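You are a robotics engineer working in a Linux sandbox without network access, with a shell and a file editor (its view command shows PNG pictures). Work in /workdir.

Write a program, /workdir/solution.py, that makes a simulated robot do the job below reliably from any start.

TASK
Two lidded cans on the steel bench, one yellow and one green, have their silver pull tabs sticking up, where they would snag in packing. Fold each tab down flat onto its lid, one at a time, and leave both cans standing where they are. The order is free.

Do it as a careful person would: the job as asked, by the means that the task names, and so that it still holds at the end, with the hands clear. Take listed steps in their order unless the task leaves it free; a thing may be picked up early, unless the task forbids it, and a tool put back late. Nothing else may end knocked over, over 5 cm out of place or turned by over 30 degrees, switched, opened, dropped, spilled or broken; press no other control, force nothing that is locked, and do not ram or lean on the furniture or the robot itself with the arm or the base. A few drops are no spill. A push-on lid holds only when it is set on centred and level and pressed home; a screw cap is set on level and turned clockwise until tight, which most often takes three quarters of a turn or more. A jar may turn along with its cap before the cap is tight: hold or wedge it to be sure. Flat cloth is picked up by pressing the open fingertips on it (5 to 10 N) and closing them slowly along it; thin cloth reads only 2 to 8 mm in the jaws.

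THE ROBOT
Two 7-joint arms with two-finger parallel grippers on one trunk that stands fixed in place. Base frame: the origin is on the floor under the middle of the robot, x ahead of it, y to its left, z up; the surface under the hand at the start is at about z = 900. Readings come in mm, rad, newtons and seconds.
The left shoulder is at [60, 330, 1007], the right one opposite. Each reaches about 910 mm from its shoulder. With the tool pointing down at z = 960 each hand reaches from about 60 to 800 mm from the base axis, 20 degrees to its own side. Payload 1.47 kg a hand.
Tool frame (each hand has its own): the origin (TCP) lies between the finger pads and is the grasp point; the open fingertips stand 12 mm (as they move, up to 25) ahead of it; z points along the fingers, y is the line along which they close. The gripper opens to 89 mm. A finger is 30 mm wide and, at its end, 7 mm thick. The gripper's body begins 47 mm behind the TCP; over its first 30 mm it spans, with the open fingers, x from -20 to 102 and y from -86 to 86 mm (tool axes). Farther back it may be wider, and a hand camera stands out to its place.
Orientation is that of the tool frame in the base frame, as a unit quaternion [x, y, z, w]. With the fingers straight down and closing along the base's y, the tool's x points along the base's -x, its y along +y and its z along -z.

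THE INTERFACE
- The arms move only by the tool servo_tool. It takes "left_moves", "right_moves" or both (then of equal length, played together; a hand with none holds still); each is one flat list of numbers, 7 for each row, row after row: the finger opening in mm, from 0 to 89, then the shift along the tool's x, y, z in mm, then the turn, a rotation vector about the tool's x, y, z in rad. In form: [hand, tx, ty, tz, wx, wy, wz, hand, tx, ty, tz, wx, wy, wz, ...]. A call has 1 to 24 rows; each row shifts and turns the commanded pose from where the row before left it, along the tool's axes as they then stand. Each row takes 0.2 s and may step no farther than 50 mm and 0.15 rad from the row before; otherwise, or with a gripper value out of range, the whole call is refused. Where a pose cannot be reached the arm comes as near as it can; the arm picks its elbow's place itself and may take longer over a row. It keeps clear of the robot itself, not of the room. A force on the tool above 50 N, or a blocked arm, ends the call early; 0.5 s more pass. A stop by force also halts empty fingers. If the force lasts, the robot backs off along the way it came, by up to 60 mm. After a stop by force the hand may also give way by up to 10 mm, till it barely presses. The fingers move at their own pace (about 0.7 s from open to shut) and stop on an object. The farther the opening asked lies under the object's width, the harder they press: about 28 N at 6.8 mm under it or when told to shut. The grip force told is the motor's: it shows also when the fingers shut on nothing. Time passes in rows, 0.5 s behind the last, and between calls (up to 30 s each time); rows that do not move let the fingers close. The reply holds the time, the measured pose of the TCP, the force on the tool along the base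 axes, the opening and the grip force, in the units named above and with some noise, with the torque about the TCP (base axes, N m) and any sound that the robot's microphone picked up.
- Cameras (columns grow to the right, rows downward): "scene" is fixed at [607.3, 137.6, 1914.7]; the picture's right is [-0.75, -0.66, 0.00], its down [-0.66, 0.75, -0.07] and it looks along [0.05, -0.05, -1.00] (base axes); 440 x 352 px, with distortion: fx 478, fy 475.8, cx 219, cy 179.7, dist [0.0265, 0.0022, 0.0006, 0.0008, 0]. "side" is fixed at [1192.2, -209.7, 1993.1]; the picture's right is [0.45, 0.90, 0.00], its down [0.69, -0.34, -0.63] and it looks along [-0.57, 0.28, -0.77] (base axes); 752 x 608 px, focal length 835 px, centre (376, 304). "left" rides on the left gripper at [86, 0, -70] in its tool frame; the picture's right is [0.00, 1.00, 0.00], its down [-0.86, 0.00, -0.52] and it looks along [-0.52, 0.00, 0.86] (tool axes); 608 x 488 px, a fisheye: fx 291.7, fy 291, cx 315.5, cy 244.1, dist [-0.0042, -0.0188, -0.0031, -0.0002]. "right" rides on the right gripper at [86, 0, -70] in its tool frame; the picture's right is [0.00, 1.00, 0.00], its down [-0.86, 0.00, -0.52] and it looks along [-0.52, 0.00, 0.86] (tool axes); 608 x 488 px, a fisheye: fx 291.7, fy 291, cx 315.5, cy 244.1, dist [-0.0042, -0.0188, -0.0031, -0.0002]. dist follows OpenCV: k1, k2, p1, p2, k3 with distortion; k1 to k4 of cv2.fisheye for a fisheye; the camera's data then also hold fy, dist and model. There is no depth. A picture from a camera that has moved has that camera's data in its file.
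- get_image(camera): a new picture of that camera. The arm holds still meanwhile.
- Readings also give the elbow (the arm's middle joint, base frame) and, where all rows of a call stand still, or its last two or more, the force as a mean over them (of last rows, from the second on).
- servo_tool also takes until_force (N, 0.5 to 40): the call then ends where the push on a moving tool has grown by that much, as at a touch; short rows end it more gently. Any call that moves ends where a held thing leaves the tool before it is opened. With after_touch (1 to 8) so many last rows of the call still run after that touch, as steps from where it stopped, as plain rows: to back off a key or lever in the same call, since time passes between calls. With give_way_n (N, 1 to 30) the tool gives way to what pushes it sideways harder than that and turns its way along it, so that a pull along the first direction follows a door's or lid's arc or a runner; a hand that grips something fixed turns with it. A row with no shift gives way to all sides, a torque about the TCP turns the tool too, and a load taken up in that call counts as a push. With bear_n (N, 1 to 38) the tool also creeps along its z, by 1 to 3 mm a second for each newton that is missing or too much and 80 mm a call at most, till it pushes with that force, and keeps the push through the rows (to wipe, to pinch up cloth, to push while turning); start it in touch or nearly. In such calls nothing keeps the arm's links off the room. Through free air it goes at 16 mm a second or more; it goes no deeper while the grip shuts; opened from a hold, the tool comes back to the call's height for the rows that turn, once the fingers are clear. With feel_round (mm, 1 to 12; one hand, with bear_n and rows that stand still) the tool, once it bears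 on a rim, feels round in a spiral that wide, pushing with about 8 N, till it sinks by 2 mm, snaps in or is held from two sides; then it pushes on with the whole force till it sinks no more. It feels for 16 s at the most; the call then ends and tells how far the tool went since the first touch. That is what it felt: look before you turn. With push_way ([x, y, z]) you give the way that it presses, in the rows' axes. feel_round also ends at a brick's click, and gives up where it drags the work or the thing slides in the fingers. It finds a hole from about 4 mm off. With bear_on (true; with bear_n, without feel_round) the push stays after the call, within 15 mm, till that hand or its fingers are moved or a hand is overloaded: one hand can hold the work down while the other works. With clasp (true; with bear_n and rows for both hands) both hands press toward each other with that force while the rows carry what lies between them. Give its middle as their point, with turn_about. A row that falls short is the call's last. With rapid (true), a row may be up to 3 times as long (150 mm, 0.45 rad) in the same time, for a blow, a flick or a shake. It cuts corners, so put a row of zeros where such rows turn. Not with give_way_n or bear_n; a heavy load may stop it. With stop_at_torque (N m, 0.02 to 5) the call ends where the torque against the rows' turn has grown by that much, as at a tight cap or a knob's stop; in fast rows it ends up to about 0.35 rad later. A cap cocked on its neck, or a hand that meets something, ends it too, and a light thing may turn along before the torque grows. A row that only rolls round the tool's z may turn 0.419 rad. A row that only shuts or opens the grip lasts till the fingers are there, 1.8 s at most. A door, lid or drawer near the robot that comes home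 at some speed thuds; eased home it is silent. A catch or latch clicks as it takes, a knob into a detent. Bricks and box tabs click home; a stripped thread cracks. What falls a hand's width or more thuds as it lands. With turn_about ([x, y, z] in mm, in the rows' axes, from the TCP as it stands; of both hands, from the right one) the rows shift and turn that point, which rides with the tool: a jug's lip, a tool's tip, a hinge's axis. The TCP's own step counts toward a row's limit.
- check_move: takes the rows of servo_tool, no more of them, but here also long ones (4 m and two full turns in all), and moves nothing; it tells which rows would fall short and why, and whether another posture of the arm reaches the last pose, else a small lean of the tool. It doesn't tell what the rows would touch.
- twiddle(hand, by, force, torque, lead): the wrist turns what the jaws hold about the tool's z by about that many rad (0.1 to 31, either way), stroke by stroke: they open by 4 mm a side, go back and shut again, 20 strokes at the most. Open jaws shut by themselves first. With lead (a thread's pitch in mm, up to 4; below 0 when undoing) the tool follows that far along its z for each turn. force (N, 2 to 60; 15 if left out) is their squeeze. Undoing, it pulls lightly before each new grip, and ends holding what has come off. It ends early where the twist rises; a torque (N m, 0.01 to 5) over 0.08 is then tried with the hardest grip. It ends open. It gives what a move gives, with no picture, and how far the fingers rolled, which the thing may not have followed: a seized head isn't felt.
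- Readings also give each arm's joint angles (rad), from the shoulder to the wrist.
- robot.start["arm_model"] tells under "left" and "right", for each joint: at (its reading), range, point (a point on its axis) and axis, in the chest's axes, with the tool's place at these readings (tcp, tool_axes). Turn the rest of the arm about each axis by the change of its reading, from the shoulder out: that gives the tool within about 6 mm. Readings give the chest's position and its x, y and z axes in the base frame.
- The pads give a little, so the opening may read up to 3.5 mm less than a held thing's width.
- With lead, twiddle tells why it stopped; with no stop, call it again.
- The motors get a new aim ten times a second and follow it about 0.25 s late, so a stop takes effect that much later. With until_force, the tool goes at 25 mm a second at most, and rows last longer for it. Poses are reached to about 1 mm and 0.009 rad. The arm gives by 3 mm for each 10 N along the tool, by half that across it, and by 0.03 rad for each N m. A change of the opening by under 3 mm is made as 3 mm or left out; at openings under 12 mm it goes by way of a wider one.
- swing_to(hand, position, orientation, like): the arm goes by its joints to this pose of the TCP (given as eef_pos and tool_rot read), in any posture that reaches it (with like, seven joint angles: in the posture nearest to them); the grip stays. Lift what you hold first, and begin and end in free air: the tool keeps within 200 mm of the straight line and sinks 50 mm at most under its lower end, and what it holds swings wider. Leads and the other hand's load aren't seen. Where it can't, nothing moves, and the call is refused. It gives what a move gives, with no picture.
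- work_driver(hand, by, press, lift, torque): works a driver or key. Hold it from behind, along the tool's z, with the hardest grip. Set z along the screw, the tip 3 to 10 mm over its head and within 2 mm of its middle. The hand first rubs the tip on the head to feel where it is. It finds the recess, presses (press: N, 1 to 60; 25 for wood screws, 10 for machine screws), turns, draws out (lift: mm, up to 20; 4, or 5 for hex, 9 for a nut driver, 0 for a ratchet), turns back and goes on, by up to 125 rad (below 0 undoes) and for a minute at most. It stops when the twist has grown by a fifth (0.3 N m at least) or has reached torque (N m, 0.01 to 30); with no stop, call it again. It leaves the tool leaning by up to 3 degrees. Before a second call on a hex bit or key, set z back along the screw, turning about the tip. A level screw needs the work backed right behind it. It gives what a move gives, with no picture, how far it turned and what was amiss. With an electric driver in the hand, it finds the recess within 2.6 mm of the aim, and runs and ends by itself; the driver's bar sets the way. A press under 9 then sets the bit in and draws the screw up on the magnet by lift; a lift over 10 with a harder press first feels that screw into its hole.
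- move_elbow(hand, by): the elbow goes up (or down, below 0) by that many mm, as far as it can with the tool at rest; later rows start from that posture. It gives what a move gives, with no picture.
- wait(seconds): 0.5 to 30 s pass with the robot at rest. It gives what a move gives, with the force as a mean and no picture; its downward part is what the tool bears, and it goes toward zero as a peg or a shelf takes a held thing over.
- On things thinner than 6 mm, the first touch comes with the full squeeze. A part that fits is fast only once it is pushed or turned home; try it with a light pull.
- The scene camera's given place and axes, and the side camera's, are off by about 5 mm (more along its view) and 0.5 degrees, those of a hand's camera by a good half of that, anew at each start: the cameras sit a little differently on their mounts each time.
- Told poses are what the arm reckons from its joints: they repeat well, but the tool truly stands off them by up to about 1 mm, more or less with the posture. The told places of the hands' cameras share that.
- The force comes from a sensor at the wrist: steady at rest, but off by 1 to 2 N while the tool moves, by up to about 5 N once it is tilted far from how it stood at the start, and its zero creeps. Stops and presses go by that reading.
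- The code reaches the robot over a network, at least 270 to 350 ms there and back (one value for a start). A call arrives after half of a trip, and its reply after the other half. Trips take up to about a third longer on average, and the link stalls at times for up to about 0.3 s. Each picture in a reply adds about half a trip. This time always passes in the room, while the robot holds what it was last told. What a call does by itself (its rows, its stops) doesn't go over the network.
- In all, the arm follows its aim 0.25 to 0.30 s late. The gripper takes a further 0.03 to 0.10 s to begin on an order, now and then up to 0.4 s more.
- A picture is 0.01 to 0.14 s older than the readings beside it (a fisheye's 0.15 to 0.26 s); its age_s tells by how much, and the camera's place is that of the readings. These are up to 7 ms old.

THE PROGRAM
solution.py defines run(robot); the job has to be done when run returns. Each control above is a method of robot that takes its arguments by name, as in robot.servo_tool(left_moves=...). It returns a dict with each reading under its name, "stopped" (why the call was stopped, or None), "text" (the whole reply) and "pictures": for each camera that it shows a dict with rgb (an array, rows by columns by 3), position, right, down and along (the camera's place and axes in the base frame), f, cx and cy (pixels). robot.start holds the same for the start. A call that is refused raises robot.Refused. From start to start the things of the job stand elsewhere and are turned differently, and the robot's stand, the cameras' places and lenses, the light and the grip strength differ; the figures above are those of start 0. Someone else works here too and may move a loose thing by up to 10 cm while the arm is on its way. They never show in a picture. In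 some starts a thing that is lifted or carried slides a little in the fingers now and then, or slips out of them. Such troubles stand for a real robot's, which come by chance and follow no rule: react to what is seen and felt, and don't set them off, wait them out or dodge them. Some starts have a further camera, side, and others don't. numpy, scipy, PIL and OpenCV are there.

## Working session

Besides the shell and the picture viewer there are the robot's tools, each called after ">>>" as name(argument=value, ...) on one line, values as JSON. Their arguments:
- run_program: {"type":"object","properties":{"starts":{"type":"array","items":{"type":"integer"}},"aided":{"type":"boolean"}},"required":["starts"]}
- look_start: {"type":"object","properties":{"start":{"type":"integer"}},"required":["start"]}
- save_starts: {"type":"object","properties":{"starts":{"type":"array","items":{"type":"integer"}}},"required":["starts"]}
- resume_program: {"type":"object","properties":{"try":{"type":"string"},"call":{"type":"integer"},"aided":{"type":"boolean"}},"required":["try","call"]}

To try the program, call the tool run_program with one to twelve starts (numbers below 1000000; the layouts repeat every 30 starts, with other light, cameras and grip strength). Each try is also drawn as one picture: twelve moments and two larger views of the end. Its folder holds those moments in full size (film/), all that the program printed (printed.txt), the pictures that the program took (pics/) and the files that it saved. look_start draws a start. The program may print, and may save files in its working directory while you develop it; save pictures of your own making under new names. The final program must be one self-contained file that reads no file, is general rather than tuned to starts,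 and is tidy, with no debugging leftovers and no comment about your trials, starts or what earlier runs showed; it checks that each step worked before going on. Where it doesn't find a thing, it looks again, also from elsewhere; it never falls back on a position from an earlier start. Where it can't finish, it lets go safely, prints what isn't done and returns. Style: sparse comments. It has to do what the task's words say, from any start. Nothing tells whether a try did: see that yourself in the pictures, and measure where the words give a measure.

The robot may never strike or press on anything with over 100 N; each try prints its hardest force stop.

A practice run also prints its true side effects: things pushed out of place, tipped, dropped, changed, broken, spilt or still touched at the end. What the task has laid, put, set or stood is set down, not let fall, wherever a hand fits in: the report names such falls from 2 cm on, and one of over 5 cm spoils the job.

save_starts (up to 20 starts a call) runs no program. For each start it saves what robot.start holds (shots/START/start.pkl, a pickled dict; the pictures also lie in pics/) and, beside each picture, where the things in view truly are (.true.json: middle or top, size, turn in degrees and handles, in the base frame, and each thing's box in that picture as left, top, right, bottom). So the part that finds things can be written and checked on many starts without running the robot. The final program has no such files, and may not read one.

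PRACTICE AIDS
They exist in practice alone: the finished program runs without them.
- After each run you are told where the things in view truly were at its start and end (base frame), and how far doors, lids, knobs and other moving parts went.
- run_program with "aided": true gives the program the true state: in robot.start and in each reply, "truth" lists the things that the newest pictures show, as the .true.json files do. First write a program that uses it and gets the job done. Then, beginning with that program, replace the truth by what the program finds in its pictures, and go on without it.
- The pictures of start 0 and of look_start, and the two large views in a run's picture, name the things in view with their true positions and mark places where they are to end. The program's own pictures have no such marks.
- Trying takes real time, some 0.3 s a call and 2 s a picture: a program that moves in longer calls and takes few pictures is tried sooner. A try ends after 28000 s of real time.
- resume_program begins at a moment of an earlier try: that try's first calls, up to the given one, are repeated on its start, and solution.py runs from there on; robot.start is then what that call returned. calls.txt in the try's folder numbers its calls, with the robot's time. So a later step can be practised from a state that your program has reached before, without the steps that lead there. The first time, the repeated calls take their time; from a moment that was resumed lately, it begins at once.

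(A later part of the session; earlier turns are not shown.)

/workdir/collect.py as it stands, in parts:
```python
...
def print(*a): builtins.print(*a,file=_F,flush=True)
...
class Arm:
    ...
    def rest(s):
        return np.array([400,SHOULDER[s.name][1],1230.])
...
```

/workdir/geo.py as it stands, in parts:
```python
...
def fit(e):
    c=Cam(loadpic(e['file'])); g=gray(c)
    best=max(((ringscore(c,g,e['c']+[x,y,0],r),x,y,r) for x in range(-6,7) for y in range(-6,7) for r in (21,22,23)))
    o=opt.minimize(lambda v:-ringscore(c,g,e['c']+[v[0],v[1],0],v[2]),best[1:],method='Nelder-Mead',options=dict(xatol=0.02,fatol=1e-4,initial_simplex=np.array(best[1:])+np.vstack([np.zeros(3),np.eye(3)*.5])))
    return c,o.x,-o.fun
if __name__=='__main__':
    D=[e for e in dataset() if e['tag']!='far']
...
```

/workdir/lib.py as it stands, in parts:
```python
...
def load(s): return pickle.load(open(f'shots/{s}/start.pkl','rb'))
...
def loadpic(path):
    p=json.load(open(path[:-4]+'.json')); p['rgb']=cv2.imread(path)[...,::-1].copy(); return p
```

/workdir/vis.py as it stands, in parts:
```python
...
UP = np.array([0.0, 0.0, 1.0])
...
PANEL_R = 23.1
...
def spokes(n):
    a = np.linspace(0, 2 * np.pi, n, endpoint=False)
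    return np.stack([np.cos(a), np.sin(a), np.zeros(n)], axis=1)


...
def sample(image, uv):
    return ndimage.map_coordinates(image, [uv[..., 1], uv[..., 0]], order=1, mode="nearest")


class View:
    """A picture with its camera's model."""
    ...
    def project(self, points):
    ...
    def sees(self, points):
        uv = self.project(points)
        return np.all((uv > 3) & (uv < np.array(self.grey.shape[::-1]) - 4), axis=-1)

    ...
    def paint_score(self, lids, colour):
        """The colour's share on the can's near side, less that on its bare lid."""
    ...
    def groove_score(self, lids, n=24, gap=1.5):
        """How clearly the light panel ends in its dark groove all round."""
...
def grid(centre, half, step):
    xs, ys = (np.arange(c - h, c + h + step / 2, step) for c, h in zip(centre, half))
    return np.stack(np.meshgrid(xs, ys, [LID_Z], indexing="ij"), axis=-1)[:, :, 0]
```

```bash
cd /workdir && cat >> vis.py <<'E'


def find_fingertip(views, expected):
    """The pixel at the middle of the shut fingers' end, and the contrast of their outline."""
    shade = np.mean([np.log(v.grey + 12) for v in views], axis=0)
    across, along = np.linspace(-13, 13, 14), np.linspace(3, 22, 11)
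    half_width = 15.3 + 0.1 * along
    outline = np.concatenate([np.c_[across, 0 * across], np.c_[-half_width, along], np.c_[half_width, along]])
    outward = np.repeat([[0, -1], [-1, 0], [1, 0]], [len(across), len(along), len(along)], axis=0)
    steps = np.arange(-30, 30.1, 0.5)
    spots = (expected + np.stack(np.meshgrid(steps, steps), axis=-1)).reshape(-1, 1, 2)
    outside, inside = (sample(shade, spots + outline + d * outward) for d in (1.5, -1.5))
    contrast = np.tanh(outside - inside).mean(axis=1)
    return spots[contrast.argmax(), 0], contrast.max()
E
cat > t_tip.py <<'E'
from vis import *
import lib,pickle
D=pickle.load(open('D.pkl','rb'))
R=[];ims=[]
for i in range(0,len(D),4):
    es=D[i:i+4]; vs=[View(lib.loadpic(e['file'])) for e in es]
    e=es[1]; rot=Rotation.from_quat(e['rot'])
    exp=vs[1].project(np.array(e['pos'])+rot.apply([15,0,25]))
    uv,c=find_fingertip(vs[:2],exp); uv2,c2=find_fingertip(vs[2:],exp)
    lid=e['c']+[*e['fit'][:2],0]
    du=vs[1].project(lid)-vs[1].project(e['c'])
    R.append([*(uv-exp),*du,c,*(uv-uv2),e['fit'][2]])
    if i<80:
        im=cv2.resize(vs[1].rgb[250:320,285:355,::-1].astype('u1'),None,fx=4,fy=4,interpolation=cv2.INTER_CUBIC)
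        cv2.circle(im,tuple(((uv-[285,250])*4+2).astype(int)),3,(0,0,255),-1); ims.append(im)
R=np.array(R); print(R.round(2)[:8]); print(exp,R[:,4].min(),abs(R[:,5:7]).max(0))
for k in (0,1):
    p=np.polyfit(R[:,k],R[:,2+k],1); print(k,p,(R[:,2+k]-np.polyval(p,R[:,k])).std(),R[:,2+k].std(),R[:,k].min(),R[:,k].max())
cv2.imwrite('v/a.png',np.vstack([np.hstack(ims[i*5:i*5+5]) for i in range(2)]))
E
python3 t_tip.py
```

```text
[[ 5.000e+00  6.000e+00  1.740e+00  1.910e+00  4.800e-01  0.000e+00
   0.000e+00  2.248e+01]
 [ 4.500e+00  5.500e+00  1.490e+00  2.840e+00  5.000e-01  0.000e+00
   0.000e+00  2.252e+01]
 [-4.000e+00  8.500e+00 -3.210e+00  2.560e+00  5.100e-01  0.000e+00
   0.000e+00  2.345e+01]
 [-8.500e+00 -5.000e-01 -4.280e+00 -1.930e+00  4.200e-01 -5.000e-01
   0.000e+00  2.280e+01]
 [ 2.000e+00  1.500e+00  1.600e-01  2.000e-02  4.400e-01  0.000e+00
   0.000e+00  2.294e+01]
 [-7.500e+00  9.000e+00 -5.800e+00  1.770e+00  5.300e-01  0.000e+00
   0.000e+00  2.352e+01]
 [-5.000e+00  2.500e+00 -3.270e+00  2.600e-01  4.500e-01  0.000e+00
   0.000e+00  2.276e+01]
 [ 5.000e-01  7.500e+00  3.400e-01  1.210e+00  4.900e-01  0.000e+00
   0.000e+00  2.356e+01]]
[315.23159047 273.21709415] 0.33531153202056885 [0.5 0.5]
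0 [ 0.65209206 -0.38377097] 1.1663519344254445 3.538398513333996 -11.0 7.0
1 [ 0.60982653 -2.50247232] 1.6914129069299122 3.472535675963967 -5.0 16.0
```

View /workdir/v/a.png

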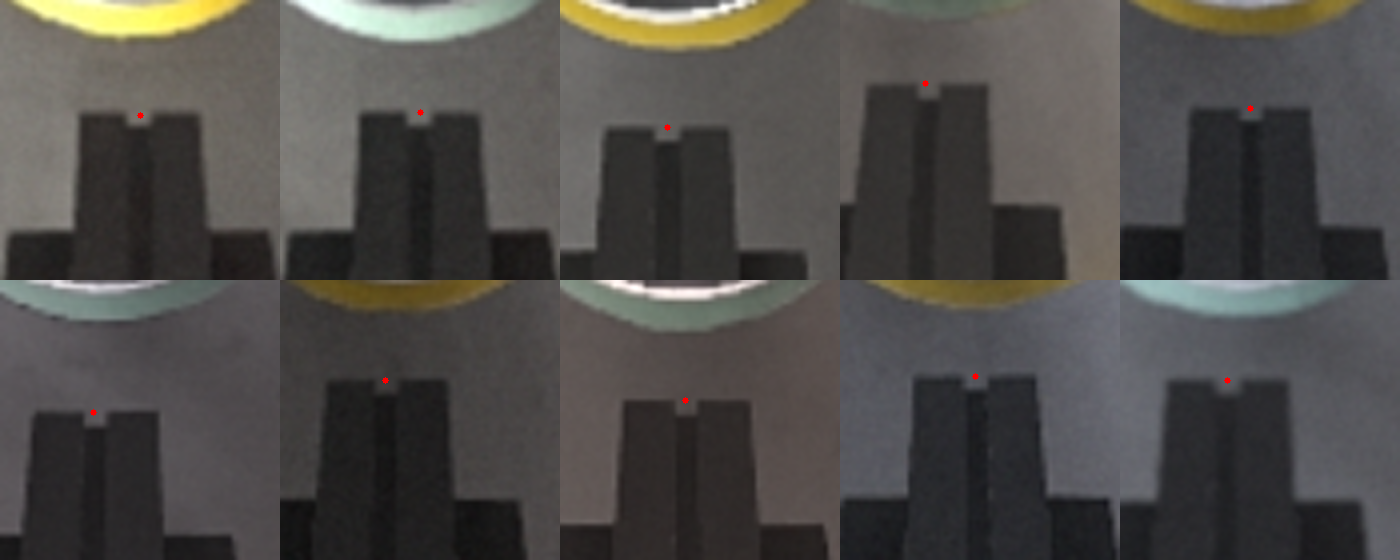

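```bash
cd /workdir && cat >> vis.py <<'E'


FINGER_MARK = np.array([13.3, 0.0, 25.0])


def align_on_fingertip(views, mark):
    """Takes the mount's error out of a hand's views; mark is the fingertip's place in the last."""
    last = views[-1]
    expected = last.project(mark)
    seen, contrast = find_fingertip(views, expected)
    if contrast > 0.15:
        error = (seen - expected) / last.focal * np.linalg.norm(mark - last.position)
        for view in views:
            view.position -= error @ view.axes[:2]


def fit_lid(views, guess):
    """The panel's middle near the guess, and how well the groove fits in the worst view."""
    def score(lids, gap):
        return [v.groove_score(lids, 48, gap) for v in views]

    around = np.mgrid[-8:9:2, -8:9:2, -15:16:3].reshape(3, -1).T + guess
    start = around[np.sum(score(around, 1.5), axis=0).argmax()]
    fit = optimize.minimize(
        lambda lid: -sum(score(lid, 0.9)), start, method="Nelder-Mead",
        options={"initial_simplex": start + np.eye(4, 3), "xatol": 0.05, "fatol": 1e-3},
    )
    return fit.x, min(score(fit.x, 0.9))


def strokes(*half_outlines):
    """Ends of the 1 mm pieces of outlines that are mirrored about the tab's long axis."""
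    pieces = []
    for corners in half_outlines:
        for a, b in zip(corners, corners[1:]):
            points = np.linspace(a, b, int(round(np.hypot(*np.subtract(a, b)))) + 1)
            pieces += zip(points, points[1:])
    return np.concatenate([pieces, np.multiply(pieces, [1, -1])])


# From the rivet: along the tab towards its ring, and across it.
TAB_LINES = strokes(
    [(-6.9, 0), (-6.4, 3.6), (-3.4, 6.4), (14.8, 6.5), (17.9, 5.2), (19.4, 2.5), (19.5, 0)],
    [(9.7, 0), (9.7, 4.2), (11.3, 5.3), (14.8, 5.3), (17, 4.2), (18.1, 2), (18.1, 0)],
    [(-1.9, 3.5), (1.3, 3.4), (3.2, 2.2), (3.9, 0)],
)
SCORE_LINES = strokes([(-21.1, 0), (-20.3, 5.3), (-17.9, 9.8), (-14.8, 12.3), (-11.5, 13), (-8.3, 12.1), (-5.2, 9.8)])
TAB_THICK = 1.0


def edge_field(view):
    """Edge directions as doubled angles, so that light and dark lines count alike."""
    gx, gy = (ndimage.gaussian_filter(view.grey, 0.7, order=o) for o in ((0, 1), (1, 0)))
    norm = gx**2 + gy**2 + 2.5**2
    return [ndimage.gaussian_filter(f / norm, 0.6) for f in (gx**2 - gy**2, 2 * gx * gy)]


def lid_lines(lid, headings, lift):
    """The tab's and the score's pieces in space, for each heading."""
    along, across = TAB_LINES[..., 0], TAB_LINES[..., 1]
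    tab = np.stack([along * np.cos(lift), across, along * np.sin(lift)], axis=-1)
    tab += TAB_THICK * np.array([-np.sin(lift), 0, np.cos(lift)])
    tab = tab[tab[..., 2].min(axis=1) > -0.5]
    lines = np.concatenate([tab, np.pad(SCORE_LINES, [(0, 0), (0, 0), (0, 1)])])
    turns = Rotation.from_rotvec(np.outer(headings, UP)).as_matrix()
    return lid + np.einsum("hij,pej->hpei", turns, lines)


def tab_scores(views, fields, lid, headings, lifts):
    scores = np.zeros((len(lifts), len(headings)))
    for i, lift in enumerate(lifts):
        lines = lid_lines(lid, headings, lift)
        for view, (cos2, sin2) in zip(views, fields):
            ends = view.project(lines)
            middle, run = ends.mean(axis=2), ends[:, :, 1] - ends[:, :, 0]
            angle = 2 * np.arctan2(run[..., 1], run[..., 0])
            match = -sample(cos2, middle) * np.cos(angle) - sample(sin2, middle) * np.sin(angle)
            scores[i] += match.sum(axis=1) / np.sqrt(match.shape[1] * len(TAB_LINES))
    return scores / len(views)
E
cat > t_tab.py <<'E'
import vis
from vis import *
import lib,pickle,time
D=pickle.load(open('D.pkl','rb'))
S=[];E=[]
for i in range(0,len(D),2):
    es=D[i:i+2]
    if es[0]['tag'][0]=='A': es=es[::-1]
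    vs=[View(lib.loadpic(e['file'])) for e in es]
    e=es[1]; rot=Rotation.from_quat(e['rot'])
    align_on_fingertip(vs,np.array(e['pos'])+rot.apply(FINGER_MARK))
    G=grid(e['c'][:2]+[7,-9],(120,120),3)
    sc=sum(v.sees(G)*np.maximum(v.paint_score(G,e['colour']),0)*(0.3+np.maximum(v.groove_score(G),0)) for v in vs)
    g=G[np.unravel_index(sc.argmax(),sc.shape)]
    lid,q=fit_lid(vs,g)
    other='green' if e['colour']=='yellow' else 'yellow'
    E.append([*(g-e['c'])[:2],*(lid-e['c']),q,max(v.paint_score(lid,e['colour']) for v in vs),max(v.paint_score(lid,other) for v in vs),sc.max()/sc[np.linalg.norm(G-g,axis=-1)>20].max()])
    S.append((vs,lid,e))
E=np.array(E); np.set_printoptions(suppress=True,precision=2,linewidth=200)
print('guess xy, lid xyz, q, paint, other paint, ratio');print(E.mean(0));print(E.std(0));print(E.min(0));print(E.max(0))
H=np.radians(np.arange(0,360,3)); L=np.radians(np.arange(0,86,5))
R=[]
for vs,lid,e in S:
    f=[edge_field(v) for v in vs]
    sc=tab_scores(vs,f,lid,H,L); i,j=np.unravel_index(sc.argmax(),sc.shape)
    dh=lambda h:(np.degrees(h-e['dir'])+180)%360-180
    R.append([e['start'],e['lift'],np.degrees(L[i]),dh(H[j]),sc.max(),sc[:,abs(dh(H))>30].max(),sc[abs(np.degrees(L)-e['lift'])>=20].max()])
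R=np.array(R)
for l in (40,0):
    r=R[R[:,1]==l]; print(l,'lift',r[:,2].astype(int)); print('  dh',abs(r[:,3]).max(),'score',r[:,4].min(),r[:,4].mean(),'wrong dir',r[:,5].max(),(r[:,5]/r[:,4]).max(),'wrong lift',(r[:,6]/r[:,4]).max())
pickle.dump([([(v.position) for v in vs],lid,e) for vs,lid,e in S],open('S.pkl','wb'))
E
time python3 t_tab.py
```

```text
guess xy, lid xyz, q, paint, other paint, ratio
[ 0.25 -0.25  0.23  0.06  0.18  0.81  0.78  0.    7.53]
[1.41 0.99 0.69 0.69 3.71 0.12 0.07 0.   1.75]
[-2.   -3.   -1.05 -1.43 -5.2   0.51  0.41 -0.    3.93]
[ 4.    3.    1.52  1.63  9.4   0.95  0.88  0.01 11.29]
40 lift [45 45 40 45 45 45 45 45 45 35 40 45 40 40 45 40 35 45 45 45 45 40 45 45 35 45 45 35 40 40]
  dh 7.260204708311903 score 0.4422025646490847 0.6067581529722779 wrong dir 0.29469221791111166 0.5578732517800777 wrong lift 0.9258455459672672
0 lift [10 10  0  0  0  0  0  0  0  5  0 10  5  0  0  0  0  0  0  0  0  5  0  0  0  5  0 10  5  0]
  dh 5.03091423685305 score 0.3973674494125033 0.5516880902271842 wrong dir 0.3002304060325378 0.566969749744224 wrong lift 0.9708808704380224
real	0m36.425s
user	0m34.711s
sys	0m1.939s
```

```bash
cd /workdir && cat > t_tab2.py <<'E'
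import vis
from vis import *
import lib,pickle,time
np.set_printoptions(suppress=True,precision=2,linewidth=200)
D=pickle.load(open('D.pkl','rb')); S0=pickle.load(open('S.pkl','rb'))
S=[]
for i,(pos,lid,e) in zip(range(0,len(D),2),S0):
    es=D[i:i+2]
    if es[0]['tag'][0]=='A': es=es[::-1]
    vs=[View(lib.loadpic(x['file'])) for x in es]
    for v,p in zip(vs,pos): v.position=p; 
    S.append((vs,lid,e,[edge_field(v) for v in vs]))
if __name__=='__main__':
    for th in (0,0.5,1,1.5):
        vis.TAB_THICK=th
        print(th,[np.round([np.mean([tab_scores(vs,f,lid+dz*UP,[e['dir']],[np.radians(e['lift'])])[0,0] for vs,lid,e,f in S if e['lift']==l]) for l in (0,40)],3) for dz in (-1,-.5,0,0.5,1,1.5)])
    vis.TAB_THICK=1
    L=np.radians(np.arange(0,61,5)); out=[]
    for vs,lid,e,f in S:
        sc=tab_scores(vs,f,lid,e['dir']+np.radians([-6,-3,0,3,6]),L).max(1)
        r=sc[abs(np.degrees(L)-e['lift'])>=20].max()/sc.max()
        out.append((r,sc,vs,lid,e))
    out.sort(key=lambda o:-o[0]); ims=[]
    for r,sc,vs,lid,e in out[:6]:
        print(e['start'],e['lift'],sc)
        for v in vs:
            u=v.project(lid).round().astype(int)-45
            im=cv2.resize(v.rgb[u[1]:u[1]+90,u[0]:u[0]+90,::-1].astype('u1'),None,fx=5,fy=5,interpolation=cv2.INTER_CUBIC)
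            for p in np.vstack([v.project(lid_lines(lid,[e['dir']],np.radians(e['lift'])))[0].mean(1),v.project(lid+PANEL_R*spokes(48))]):
                cv2.circle(im,tuple(((p-u)*5+2).round().astype(int)),1,(0,0,255),-1)
            ims.append(im)
    cv2.imwrite('v/a.png',np.vstack([np.hstack(ims[i*4:i*4+4]) for i in range(3)]))
E
python3 t_tab2.py
```

```text
0 [array([0.52, 0.53]), array([0.52, 0.54]), array([0.53, 0.55]), array([0.54, 0.56]), array([0.55, 0.57]), array([0.55, 0.57])]
0.5 [array([0.53, 0.54]), array([0.53, 0.55]), array([0.54, 0.56]), array([0.55, 0.57]), array([0.55, 0.58]), array([0.55, 0.58])]
1 [array([0.53, 0.56]), array([0.54, 0.56]), array([0.54, 0.57]), array([0.55, 0.58]), array([0.55, 0.59]), array([0.55, 0.59])]
1.5 [array([0.54, 0.56]), array([0.54, 0.57]), array([0.54, 0.58]), array([0.55, 0.58]), array([0.55, 0.59]), array([0.54, 0.58])]
8 0 [0.44 0.43 0.44 0.43 0.42 0.41 0.39 0.37 0.32 0.29 0.26 0.23 0.24]
16 0 [0.63 0.63 0.63 0.62 0.6  0.59 0.57 0.54 0.49 0.45 0.41 0.38 0.38]
4 0 [0.56 0.56 0.56 0.54 0.53 0.53 0.51 0.49 0.47 0.45 0.41 0.38 0.38]
0 0 [0.64 0.64 0.65 0.62 0.61 0.59 0.56 0.49 0.43 0.36 0.28 0.25 0.29]
15 0 [0.6  0.61 0.61 0.58 0.57 0.55 0.54 0.52 0.5  0.46 0.41 0.38 0.36]
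25 0 [0.56 0.56 0.55 0.53 0.51 0.51 0.51 0.48 0.45 0.41 0.38 0.34 0.34]
```

View /workdir/v/a.png

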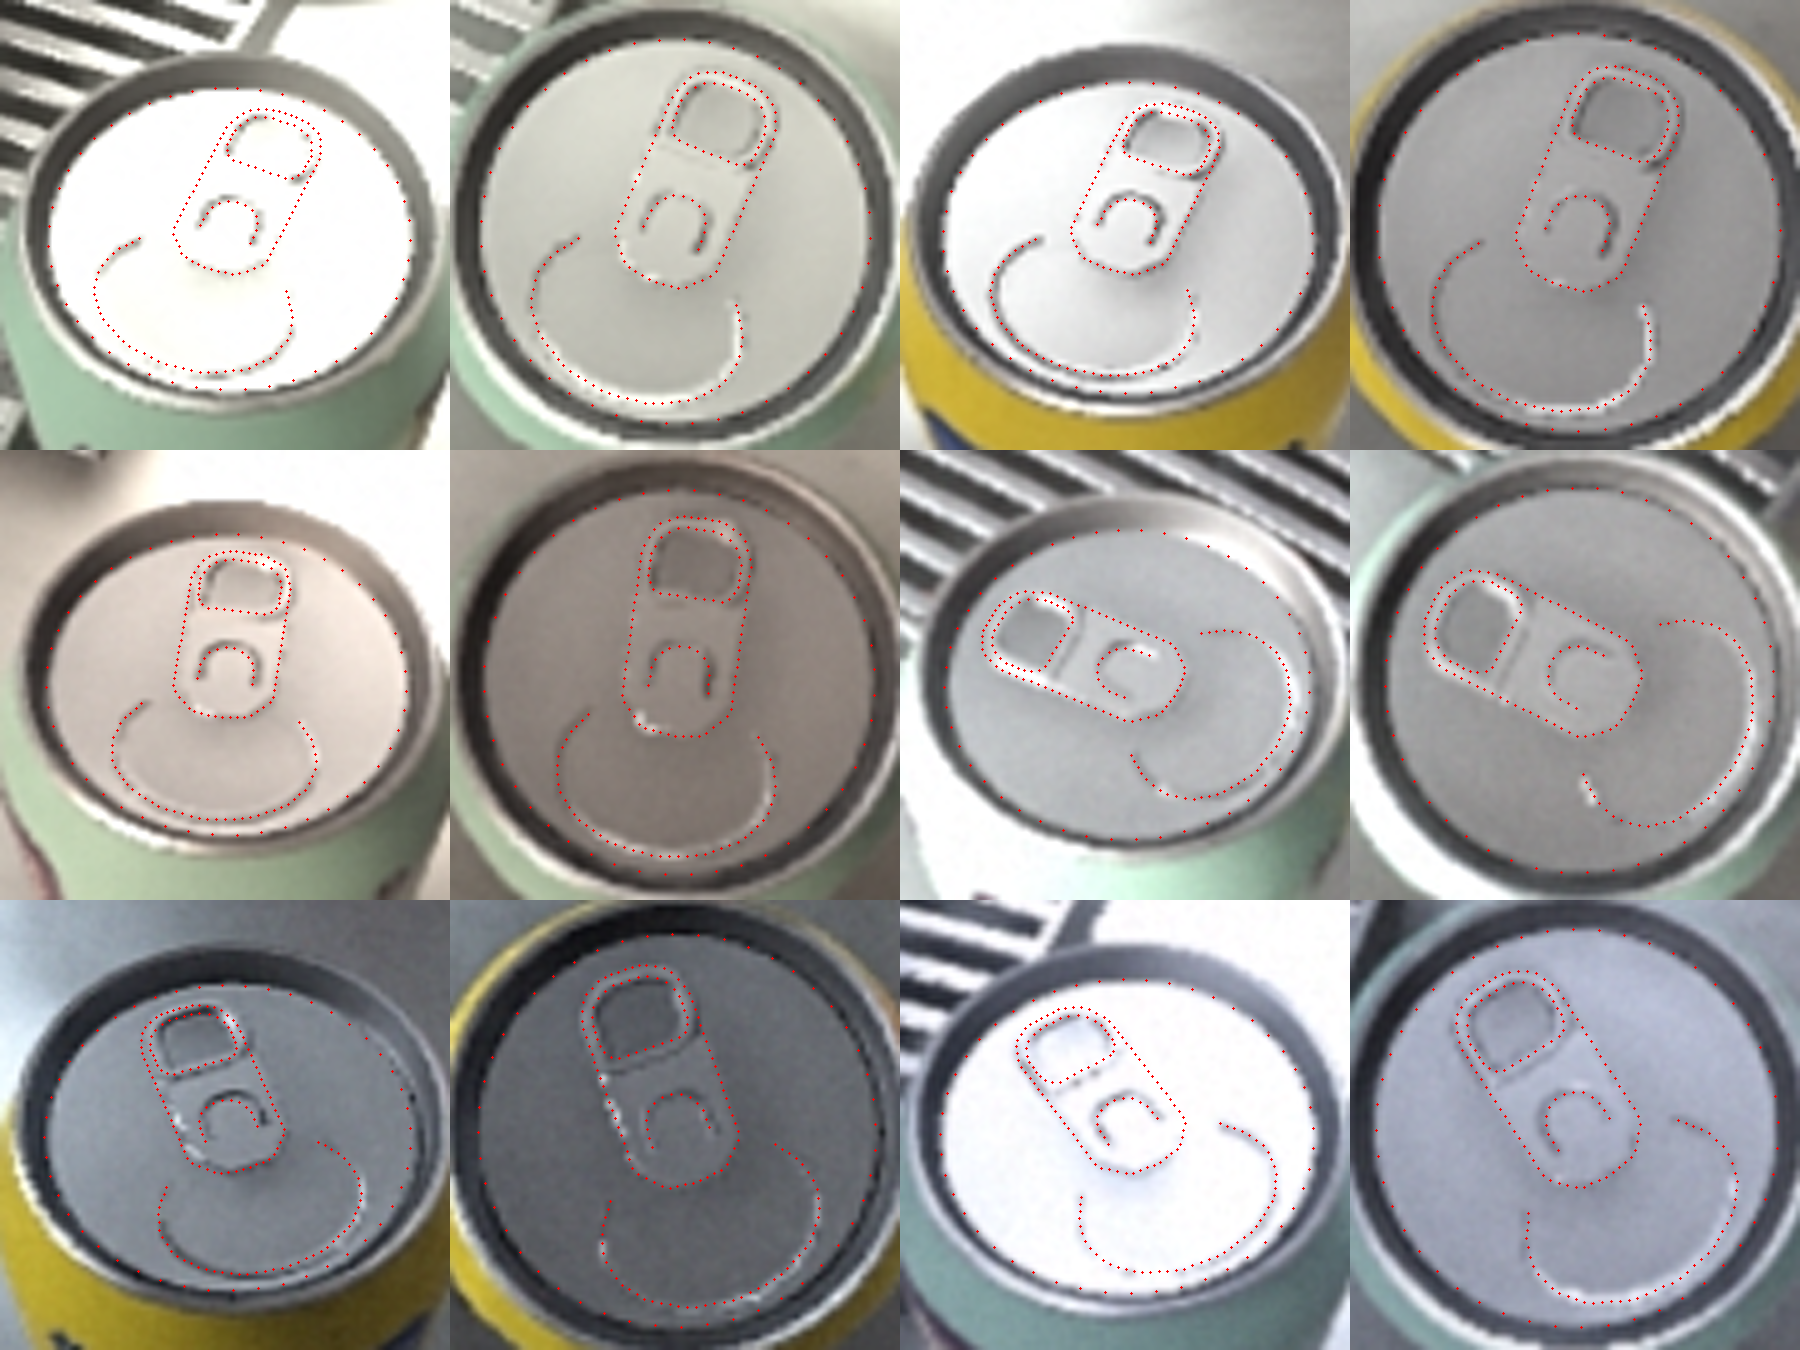

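Create /workdir/solution.py:
```python
"""Folds the raised pull tabs of the yellow and the green can flat with a shut fingertip."""

from collections import namedtuple
from functools import cached_property

import cv2
import numpy as np
from scipy import ndimage, optimize
from scipy.spatial.transform import Rotation

# Lengths are in mm, angles in rad and forces in N.
UP = np.array([0.0, 0.0, 1.0])
SHOULDERS = {"left": np.array([60.0, 330.0, 1007.0]), "right": np.array([60.0, -330.0, 1007.0])}
EASY_REACH, FULL_REACH = 560, 850

# Edges of the shut fingers' end, in tool axes: the one that presses and the one the camera sees.
PRESSING_EDGE = np.array([-15.0, 0.0, 25.0])
VISIBLE_EDGE = np.array([13.3, 0.0, 25.0])

# Places of the left fingertip (mirrored for the right) that overlook the bench; it rests at the first.
STATIONS = [(380, 350, 1230), (500, 170, 1230), (480, 430, 1230)]

# Places of the fingertip for close looks, from the lid: away from the shoulder, to the left, up.
OVERHEAD = (-60, 0, 35)
SLANTED = [(-130, 0, 35), (-105, 55, 35), (-105, -55, 35)]
APPROACH = (-130, 0, 90)

# A 16 oz can on the bench. Its paint is probed on rings: radius, height from the lid, slope.
NOMINAL_LID_Z = 900.0 + 153.0
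PANEL_RADIUS = 23.1
PAINT_RINGS = [(30, -7, 0.7), (33, -22, 0), (33, -60, 0), (33, -110, 0)]

# Half outlines from the rivet, along the tab and across it: rim, finger hole, rivet cut; score line.
TAB_OUTLINES = [
    [(-6.9, 0), (-6.4, 3.6), (-3.4, 6.4), (14.8, 6.5), (17.9, 5.2), (19.4, 2.5), (19.5, 0)],
    [(9.7, 0), (9.7, 4.2), (11.3, 5.3), (14.8, 5.3), (17, 4.2), (18.1, 2), (18.1, 0)],
    [(-1.9, 3.5), (1.3, 3.4), (3.2, 2.2), (3.9, 0)],
]
SCORE_OUTLINES = [
    [(-21.1, 0), (-20.3, 5.3), (-17.9, 9.8), (-14.8, 12.3), (-11.5, 13), (-8.3, 12.1), (-5.2, 9.8)],
]
TAB_THICKNESS = 1.5
FLAT_LIFT = np.radians(12)

PRESS_FORCES = [7, 10, 14]
ATTEMPTS = 4

Lid = namedtuple("Lid", "centre tab_way tab_lift")


class Trouble(Exception):
    """A step did not work."""


def spokes(count):
    angles = np.linspace(0, 2 * np.pi, count, endpoint=False)
    return np.stack([np.cos(angles), np.sin(angles), np.zeros(count)], axis=1)


def ramp(values, low, high):
    return np.clip((values - low) / (high - low), 0, 1)


def sample(image, pixels):
    return ndimage.map_coordinates(image, [pixels[..., 1], pixels[..., 0]], order=1, mode="nearest")


def level_distance(a, b):
    return np.linalg.norm((a - b)[..., :2], axis=-1)


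def lid_grid(centre, half, step):
    xs, ys = (np.arange(c - h, c + h + 1, step) for c, h in zip(centre, half))
    return np.stack(np.meshgrid(xs, ys, [NOMINAL_LID_Z], indexing="ij"), axis=-1)[:, :, 0]


class View:
    """A picture with the model of its camera."""

    def __init__(self, robot, camera):
        picture = robot.get_image(camera=camera)["pictures"][camera]
        self.rgb = np.asarray(picture["rgb"], np.float32)
        self.grey = self.rgb.mean(axis=2)
        self.position = np.array(picture["position"], float)
        self.axes = np.array([picture["right"], picture["down"], picture["along"]], float)
        self.focal = np.array([picture["f"], picture.get("fy", picture["f"])])
        self.centre = np.array([picture["cx"], picture["cy"]])
        self.fisheye = picture.get("model") == "fisheye"
        self.dist = np.array(picture.get("dist", np.zeros(5)), float)

    def project(self, points):
        x, y, z = np.moveaxis((points - self.position) @ self.axes.T, -1, 0)
        if self.fisheye:
            radius = np.hypot(x, y) + 1e-9
            angle = np.minimum(np.arctan2(radius, z), 1.5)
            scale = angle * np.polyval([*self.dist[3::-1], 1], angle**2) / radius
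            u, v = x * scale, y * scale
        else:
            x, y = x / np.maximum(z, 1), y / np.maximum(z, 1)
            k1, k2, p1, p2, k3 = self.dist
            r2 = np.minimum(x * x + y * y, 2)
            scale = np.polyval([k3, k2, k1, 1], r2)
            u = x * scale + 2 * p1 * x * y + p2 * (r2 + 2 * x * x)
            v = y * scale + 2 * p2 * x * y + p1 * (r2 + 2 * y * y)
        return np.stack([u, v], axis=-1) * self.focal + self.centre

    def sees(self, points):
        pixels = self.project(points)
        return np.all((pixels > 3) & (pixels < np.array(self.grey.shape[::-1]) - 4), axis=-1)

    @cached_property
    def paint(self):
        """How yellow and how green each pixel is against its surroundings, from 0 to 1."""
        red, green, blue = np.moveaxis(np.log(cv2.GaussianBlur(self.rgb, (0, 0), 0.6) + 12), -1, 0)

        def without_cast(tint):
            around = ndimage.median_filter(tint[4::8, 4::8], size=21)
            return tint - cv2.resize(around, tint.shape[::-1])

        over_red, over_blue = without_cast(green - red), without_cast(green - blue)
        return {
            "yellow": ramp(over_blue, 0.15, 0.5) * ramp(-over_red, -0.12, -0.02),
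            "green": ramp(over_red, 0.02, 0.13) * ramp(over_blue, -0.06, 0.02),
        }

    @cached_property
    def edges(self):
        """Cosine and sine of the doubled gradient angle, so that light and dark lines count alike."""
        gx, gy = (ndimage.gaussian_filter(self.grey, 0.7, order=order) for order in ((0, 1), (1, 0)))
        norm = gx**2 + gy**2 + 2.5**2
        return [ndimage.gaussian_filter(part / norm, 0.6) for part in (gx**2 - gy**2, 2 * gx * gy)]

    def paint_score(self, lids, colour):
        """The colour's share on the can's near side, less its share on the bare lid."""
        ring, paint, lids = spokes(16), self.paint[colour], lids[..., None, :]
        total, weights = 0, 1e-6
        for radius, height, slope in PAINT_RINGS:
            points = lids + radius * ring + height * UP
            sight = self.position - points
            facing = np.sum(sight * (ring + slope * UP), axis=-1) / np.linalg.norm(sight, axis=-1)
            weight = np.maximum(facing - 0.1, 0)
            total = total + np.sum(weight * sample(paint, self.project(points)), axis=-1)
            weights = weights + np.sum(weight, axis=-1)
        return total / weights - sample(paint, self.project(lids + 17 * ring)).mean(axis=-1)

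    def groove_score(self, lids, count=24, gap=1.5):
        """How clearly the lid's light panel ends in its dark groove all round."""
        inner, outer = (
            sample(self.grey, self.project(lids[..., None, :] + radius * spokes(count))) + 1
            for radius in (PANEL_RADIUS - gap, PANEL_RADIUS + gap)
        )
        return np.tanh(4 * (inner - outer) / (inner + outer)).mean(axis=-1)

    def line_match(self, pieces):
        """How well the picture's edges run along each short piece of line."""
        ends = self.project(pieces)
        middle, run = ends.mean(axis=-2), ends[..., 1, :] - ends[..., 0, :]
        doubled = 2 * np.arctan2(run[..., 1], run[..., 0])
        cosine, sine = (sample(part, middle) for part in self.edges)
        return -cosine * np.cos(doubled) - sine * np.sin(doubled)


def find_can(views, colour, grid):
    """The grid's best place for the lid of a can of that colour, or None."""
    score = 0
    for view in views:
        groove = ndimage.maximum_filter(np.maximum(view.groove_score(grid), 0), 3)
        score = score + view.sees(grid) * np.maximum(view.paint_score(grid, colour), 0) * (0.3 + groove)
    best = np.unravel_index(score.argmax(), score.shape)
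    return grid[best] if score[best] > 0.1 + 0.04 * len(views) else None


def align_on_fingertip(views, fingertip):
    """Takes the mount's error out of one hand's views, given the fingertip's place in the last."""
    shade = np.mean([np.log(view.grey + 12) for view in views], axis=0)
    across, along = np.linspace(-13, 13, 14), np.linspace(3, 22, 11)
    side = 15.3 + 0.1 * along
    outline = np.concatenate([np.c_[across, 0 * across], np.c_[-side, along], np.c_[side, along]])
    outward = np.repeat([[0, -1], [-1, 0], [1, 0]], [len(across), len(along), len(along)], axis=0)
    offsets = np.mgrid[-30:30.1:0.5, -30:30.1:0.5].reshape(2, -1).T
    pixels = views[-1].project(fingertip) + offsets[:, None] + outline
    contrast = np.tanh(sample(shade, pixels + 1.5 * outward) - sample(shade, pixels - 1.5 * outward))
    contrast = contrast.mean(axis=1)
    if contrast.max() > 0.15:
        error = offsets[contrast.argmax()] / views[-1].focal * np.linalg.norm(fingertip - views[-1].position)
        for view in views:
            view.position -= error @ view.axes[:2]


def fit_panel(views, guess):
    """The middle of the lid's panel near the guess, and how well it fits in the worst view."""

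    def scores(lids, gap):
        return [view.groove_score(lids, 48, gap) for view in views]

    around = guess + np.mgrid[-8:9:2, -8:9:2, -15:16:3].reshape(3, -1).T
    start = around[sum(scores(around, 1.5)).argmax()]
    options = {"initial_simplex": start + np.eye(4, 3), "xatol": 0.05, "fatol": 1e-3}
    centre = optimize.minimize(lambda lid: -sum(scores(lid, 0.9)), start, method="Nelder-Mead", options=options).x
    return centre, min(scores(centre, 0.9))


def line_pieces(half_outlines, height):
    """The mirrored outlines, cut into pieces of about 1 mm with two ends each."""
    pieces = []
    for corners in half_outlines:
        for a, b in zip(corners, corners[1:]):
            count = int(round(np.hypot(*np.subtract(a, b)))) + 1
            points = np.linspace([*a, height], [*b, height], count)
            pieces += zip(points, points[1:])
    return np.concatenate([pieces, np.multiply(pieces, [1, -1, 1])])


def fit_tab(views, centre):
    """The way from the rivet to the tab's ring, the tab's lift, and how well they fit."""
    tab, score_line = line_pieces(TAB_OUTLINES, TAB_THICKNESS), line_pieces(SCORE_OUTLINES, 0)
    ways, lifts = spokes(120), np.radians(np.arange(0, 86, 5))
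    frames = np.stack([ways, np.cross(UP, ways), np.broadcast_to(UP, ways.shape)], axis=1)
    scores = []
    for lift in lifts:
        lifted = tab @ Rotation.from_euler("y", -lift).as_matrix().T
        shown = np.concatenate([lifted[lifted[..., 2].min(axis=1) > 0], score_line])
        pieces = centre + np.einsum("pej,wji->wpei", shown, frames)
        match = np.mean([view.line_match(pieces) for view in views], axis=0)
        scores.append(match.sum(axis=1) / np.sqrt(len(shown) * len(tab)))
    lift, way = np.unravel_index(np.argmax(scores), np.shape(scores))
    return ways[way], lifts[lift], np.max(scores)


def attitude(heading, lean):
    """Fingers down and leaning toward the heading, with the camera on the upper, far side."""
    return Rotation.from_euler("ZYX", [heading, -lean, np.pi])


class Arm:
    """One arm with shut fingers, steered by the fingertip's pressing edge."""

    def __init__(self, robot, name):
        self.robot, self.name, self.reading = robot, name, robot.start
        self.shoulder = SHOULDERS[name]
        self.side = np.sign(self.shoulder[1])

    def read(self, key):
        return np.array(self.reading[f"{self.name}_{key}"], float)

    def rotation(self):
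        return Rotation.from_quat(self.read("tool_rot"))

    def point(self, on_tool=PRESSING_EDGE):
        return self.read("eef_pos") + self.rotation().apply(on_tool)

    def travel(self, tip, rotation, step=35, **stops):
        """Goes straight to the pose; returns why it was stopped on the way, or None."""
        start = self.rotation()
        shift = tip - rotation.apply(PRESSING_EDGE) - self.read("eef_pos")
        turn = (start.inv() * rotation).as_rotvec()
        count = int(np.ceil(max(1, np.linalg.norm(shift) / step, np.linalg.norm(turn) / 0.14)))
        rows = [
            [0, *(start * Rotation.from_rotvec(turn * i / count)).inv().apply(shift / count), *(turn / count)]
            for i in range(count)
        ]
        rows.append([0] * 7)
        for first in range(0, len(rows), 24):
            moves = {f"{self.name}_moves": np.ravel(rows[first:first + 24]).tolist()}
            self.reading = self.robot.servo_tool(**moves, **stops)
            if self.reading["stopped"]:
                return self.reading["stopped"]
        return None

    def move(self, tip, rotation, **options):
        for _ in range(2):
            stopped = self.travel(tip, rotation, **options)
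            if stopped:
                raise Trouble(f"the {self.name} hand was {stopped}")
            if np.linalg.norm(self.point() - tip) < 4 and (self.rotation().inv() * rotation).magnitude() < 0.05:
                return
        raise Trouble(f"the {self.name} hand does not reach {np.round(tip)}")

    def station(self, index=0):
        return np.multiply(STATIONS[index], [1, self.side, 1])

    def go_to_station(self, index=0):
        self.move(self.station(index), attitude(-self.side * np.radians(25), np.radians(45)))

    def get_ready(self):
        """Shuts the fingers and rolls the camera to the far side, the way that unwinds the wrist."""
        quarter = self.side * np.copysign(np.pi / 2, self.read("joint angles")[6])
        self.travel((self.point() + self.station()) / 2, attitude(quarter, 0))
        self.go_to_station()
        if self.read("gripper_width") > 4:
            raise Trouble(f"the {self.name} fingers do not shut")

    def withdraw(self):
        """Rises clear of the cans and returns to rest."""
        rise = NOMINAL_LID_Z + APPROACH[2] - self.point()[2]
        if rise > 0:
            self.travel(self.point() + rise * UP - self.rotation().apply([0, 0, 30]), self.rotation())
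        self.go_to_station()

    def heading_to(self, place):
        dx, dy, _ = place - self.shoulder
        return np.arctan2(dy, dx)

    def aim_at(self, place):
        """The tool's attitude for work on a lid: the farther out, the more it has to lean."""
        lean = np.interp(level_distance(place, self.shoulder), [735, FULL_REACH], np.radians([30, 52]))
        return attitude(self.heading_to(place), lean)

    def beside(self, place, offset):
        return np.append(place[:2], NOMINAL_LID_Z) + Rotation.from_euler("z", self.heading_to(place)).apply(offset)

    def hover(self, place, offset):
        self.move(self.beside(place, offset), self.aim_at(place))


def survey(robot, arms, colour, station):
    """Roughly where the can stands, by the fixed cameras and both hands' from a station."""
    if station:
        for arm in arms:
            arm.go_to_station(station)
    views = [View(robot, camera) for camera in robot.start["pictures"]]
    if station:
        for arm in arms:
            arm.go_to_station()
    place = find_can(views, colour, lid_grid((575, 0), (325, 450), 5))
    if place is None:
        raise Trouble("the can is not in sight")
    return place


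def inspect(arm, colour, place, tab_way=None):
    """Measures the lid and its tab from close by, following the can if it stands elsewhere."""
    slants = SLANTED
    if tab_way is not None:
        # The tab's lift shows best from the side of its ring.
        slants = sorted(SLANTED, key=lambda offset: -arm.beside(place, offset) @ tab_way)
    for slant in slants:
        views = []
        for offset in (slant, OVERHEAD):
            arm.hover(place, offset)
            views.append(View(arm.robot, arm.name))
        align_on_fingertip(views, arm.point(VISIBLE_EDGE))
        expected, place = place, find_can(views[-1:], colour, lid_grid(place, (132, 132), 3))
        if place is None:
            raise Trouble("the can is not under the hand")
        if level_distance(place, expected) < 25:
            centre, panel_fit = fit_panel(views, place)
            way, lift, tab_fit = fit_tab(views, centre)
            if panel_fit > 0.3 and tab_fit > 0.28:
                return Lid(centre, way, lift)
    raise Trouble("the tab cannot be made out")


def press(arm, lid, force):
    """Pushes the tab down along its swing; tells whether the finger came to bear on the lid."""

    def on_swing(height):
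        return lid.centre + height * UP + (11.7 - 0.19 * height) * lid.tab_way

    doubt = NOMINAL_LID_Z - lid.centre[2]
    top, bottom = 26 + max(doubt, 0), -9 + min(doubt, 0)
    rotation = arm.rotation()
    arm.move(on_swing(top), rotation, step=5, until_force=PRESS_FORCES[0])
    touched = arm.travel(on_swing(bottom), rotation, step=(top - bottom) / 22, until_force=force)
    height = arm.point()[2] - lid.centre[2]
    arm.travel(arm.point() + 38 * UP, rotation, step=10)
    return bool(touched) and height < 6 + max(doubt, 0)


def fold_tab(arm, colour, place):
    arm.hover(place, APPROACH)
    lid = inspect(arm, colour, place)
    for force in PRESS_FORCES:
        bore_on_lid = press(arm, lid, force)
        pressed, lid = lid, inspect(arm, colour, lid.centre, lid.tab_way)
        print(
            f"{colour} can: tab from {np.degrees(pressed.tab_lift):.0f} to {np.degrees(lid.tab_lift):.0f} degrees, "
            f"can shifted by {level_distance(lid.centre, pressed.centre):.0f} mm"
        )
        if bore_on_lid and lid.tab_lift < FLAT_LIFT:
            return
    raise Trouble("the tab does not lie flat")


def choose_arm(arms, place, attempt):
    able = [arm for arm in arms if level_distance(place, arm.shoulder) < FULL_REACH]
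    if not able:
        raise Trouble("the can is out of reach")
    able.sort(key=lambda arm: abs(level_distance(place, arm.shoulder) - EASY_REACH))
    return able[attempt // 2 % len(able)]


def do_can(robot, arms, colour):
    for attempt in range(ATTEMPTS):
        try:
            place = survey(robot, arms, colour, attempt % len(STATIONS))
            arm = choose_arm(arms, place, attempt)
            try:
                fold_tab(arm, colour, place)
            finally:
                arm.withdraw()
            return True
        except (Trouble, robot.Refused) as trouble:
            print(f"{colour} can: {trouble}")
            for arm in arms:
                arm.withdraw()
    return False


def run(robot):
    arms = [Arm(robot, name) for name in SHOULDERS]
    left_to_do = ["yellow", "green"]
    try:
        for arm in arms:
            arm.get_ready()
        for colour in list(left_to_do):
            if do_can(robot, arms, colour):
                left_to_do.remove(colour)
    except (Trouble, robot.Refused) as trouble:
        print(f"Stopping: {trouble}")
    for colour in left_to_do:
        print(f"Not done: the {colour} can's tab is not known to lie flat.")
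    if not left_to_do:
        print("Both tabs lie flat.")
```

```text
Existing file was successfully overwritten at /workdir/solution.py
```

>>> run_program(starts=[30,41,43,44])

```text
start 30: the program ran to its end; ended at 81 s after 40 calls; force stops 0; side effects: none; picture: runs/007_start30/film.png
truly, at the start (base frame, mm): can tab middle [737.0, 17.0, 1061.0], turned to 40.0 degrees (shut 0.0, open 85.0); can tab middle [763.0, 213.0, 1061.0], turned to 40.0 degrees (shut 0.0, open 85.0); pilsner can middle [735.0, 10.0, 978.0], turned -14.0 degrees
truly, at the end (base frame, mm): can tab middle [738.0, 20.0, 1054.0], turned to -0.0 degrees (shut 0.0, open 85.0); can tab middle [765.0, 216.0, 1054.0], turned to -0.0 degrees (shut 0.0, open 85.0)
truly, parts that move: can tab turns from 0 (shut) to 85 (open) degrees: 40 at the start, -0 to 40 on the way, -0 at the end; can tab turns from 0 (shut) to 85 (open) degrees: 40 at the start, -0 to 40 on the way, -0 at the end; filler lever turns from 0 (shut) to 45 (open) degrees: 0 at the start, 0 to 0 on the way, 0 at the end; beer valve turns from 0 (shut) to 90 (open) degrees: 0 at the start, 0 to 0 on the way, 0 at the end; seamer lift lever turns from 0 (shut) to 70 (open) degrees: -0 at the start, -0 to -0 on the way, -0 at the end; green seam button slides from 0 (shut) to 5 (open) mm: -0 at the start, -0 to -0 on the way, -0 at the end; first seaming roll turns from 0 (shut) to 360 (open) degrees: 0 at the start, 0 to 0 on the way, 0 at the end; first roll slide slides from 0 (shut) to 8 (open) mm: -0 at the start, -0 to -0 on the way, -0 at the end
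yellow can: tab from 45 to 0 degrees, can shifted by 0 mm
green can: tab from 45 to 5 degrees, can shifted by 0 mm
Both tabs lie flat.

start 41: the program ran to its end; ended at 77 s after 40 calls; force stops 0; side effects: none; picture: runs/007_start41/film.png
truly, at the start (base frame, mm): can tab middle [573.0, -104.0, 1061.0], turned to 40.0 degrees (shut 0.0, open 85.0); can tab middle [632.0, 135.0, 1061.0], turned to 40.0 degrees (shut 0.0, open 85.0); dark ale can middle [628.0, 141.0, 978.0], turned 147.0 degrees; pilsner can middle [569.0, -97.0, 978.0], turned -154.0 degrees
truly, at the end (base frame, mm): can tab middle [574.0, -107.0, 1054.0], turned to -0.0 degrees (shut 0.0, open 85.0); can tab middle [634.0, 133.0, 1054.0], turned to -0.0 degrees (shut 0.0, open 85.0); pilsner can middle [569.0, -97.0, 978.0], turned -154.0 degrees; dark ale can middle [628.0, 141.0, 978.0], turned 147.0 degrees
truly, parts that move: can tab turns from 0 (shut) to 85 (open) degrees: 40 at the start, -0 to 40 on the way, -0 at the end; can tab turns from 0 (shut) to 85 (open) degrees: 40 at the start, -0 to 40 on the way, -0 at the end; beer valve turns from 0 (shut) to 90 (open) degrees: 0 at the start, 0 to 0 on the way, 0 at the end; filler lever turns from 0 (shut) to 45 (open) degrees: 0 at the start, 0 to 0 on the way, 0 at the end
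yellow can: tab from 40 to 0 degrees, can shifted by 0 mm
green can: tab from 40 to 5 degrees, can shifted by 0 mm
Both tabs lie flat.

start 43: the program ran to its end; ended at 76 s after 40 calls; force stops 0; side effects: none; picture: runs/007_start43/film.png
truly, at the start (base frame, mm): can tab middle [713.0, 16.0, 1061.0], turned to 40.0 degrees (shut 0.0, open 85.0); can tab middle [602.0, 194.0, 1061.0], turned to 40.0 degrees (shut 0.0, open 85.0); dark ale can middle [595.0, 192.0, 978.0], turned -144.0 degrees
truly, at the end (base frame, mm): can tab middle [711.0, 13.0, 1054.0], turned to -0.0 degrees (shut 0.0, open 85.0); can tab middle [605.0, 195.0, 1054.0], turned to -0.0 degrees (shut 0.0, open 85.0); dark ale can middle [595.0, 192.0, 978.0], turned -144.0 degrees
truly, parts that move: can tab turns from 0 (shut) to 85 (open) degrees: 40 at the start, -0 to 40 on the way, -0 at the end; can tab turns from 0 (shut) to 85 (open) degrees: 40 at the start, -0 to 40 on the way, -0 at the end; filler lever turns from 0 (shut) to 45 (open) degrees: 0 at the start, 0 to 0 on the way, 0 at the end; beer valve turns from 0 (shut) to 90 (open) degrees: 0 at the start, 0 to 0 on the way, 0 at the end
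yellow can: tab from 40 to 0 degrees, can shifted by 0 mm
green can: tab from 45 to 0 degrees, can shifted by 1 mm
Both tabs lie flat.

start 44: the program ran to its end; ended at 79 s after 40 calls; force stops 0; side effects: none; picture: runs/007_start44/film.png
truly, at the start (base frame, mm): can tab middle [584.0, -36.0, 1061.0], turned to 40.0 degrees (shut 0.0, open 85.0); can tab middle [651.0, 48.0, 1061.0], turned to 40.0 degrees (shut 0.0, open 85.0); pilsner can middle [577.0, -34.0, 978.0], turned -103.0 degrees
truly, at the end (base frame, mm): can tab middle [587.0, -36.0, 1054.0], turned to -0.0 degrees (shut 0.0, open 85.0); can tab middle [648.0, 48.0, 1054.0], turned to -0.0 degrees (shut 0.0, open 85.0)
truly, parts that move: can tab turns from 0 (shut) to 85 (open) degrees: 40 at the start, -0 to 40 on the way, -0 at the end; can tab turns from 0 (shut) to 85 (open) degrees: 40 at the start, -0 to 40 on the way, -0 at the end; beer valve turns from 0 (shut) to 90 (open) degrees: 0 at the start, 0 to 0 on the way, 0 at the end; filler lever turns from 0 (shut) to 45 (open) degrees: 0 at the start, 0 to 0 on the way, 0 at the end
yellow can: tab from 45 to 0 degrees, can shifted by 1 mm
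green can: tab from 40 to 0 degrees, can shifted by 1 mm
Both tabs lie flat.
```

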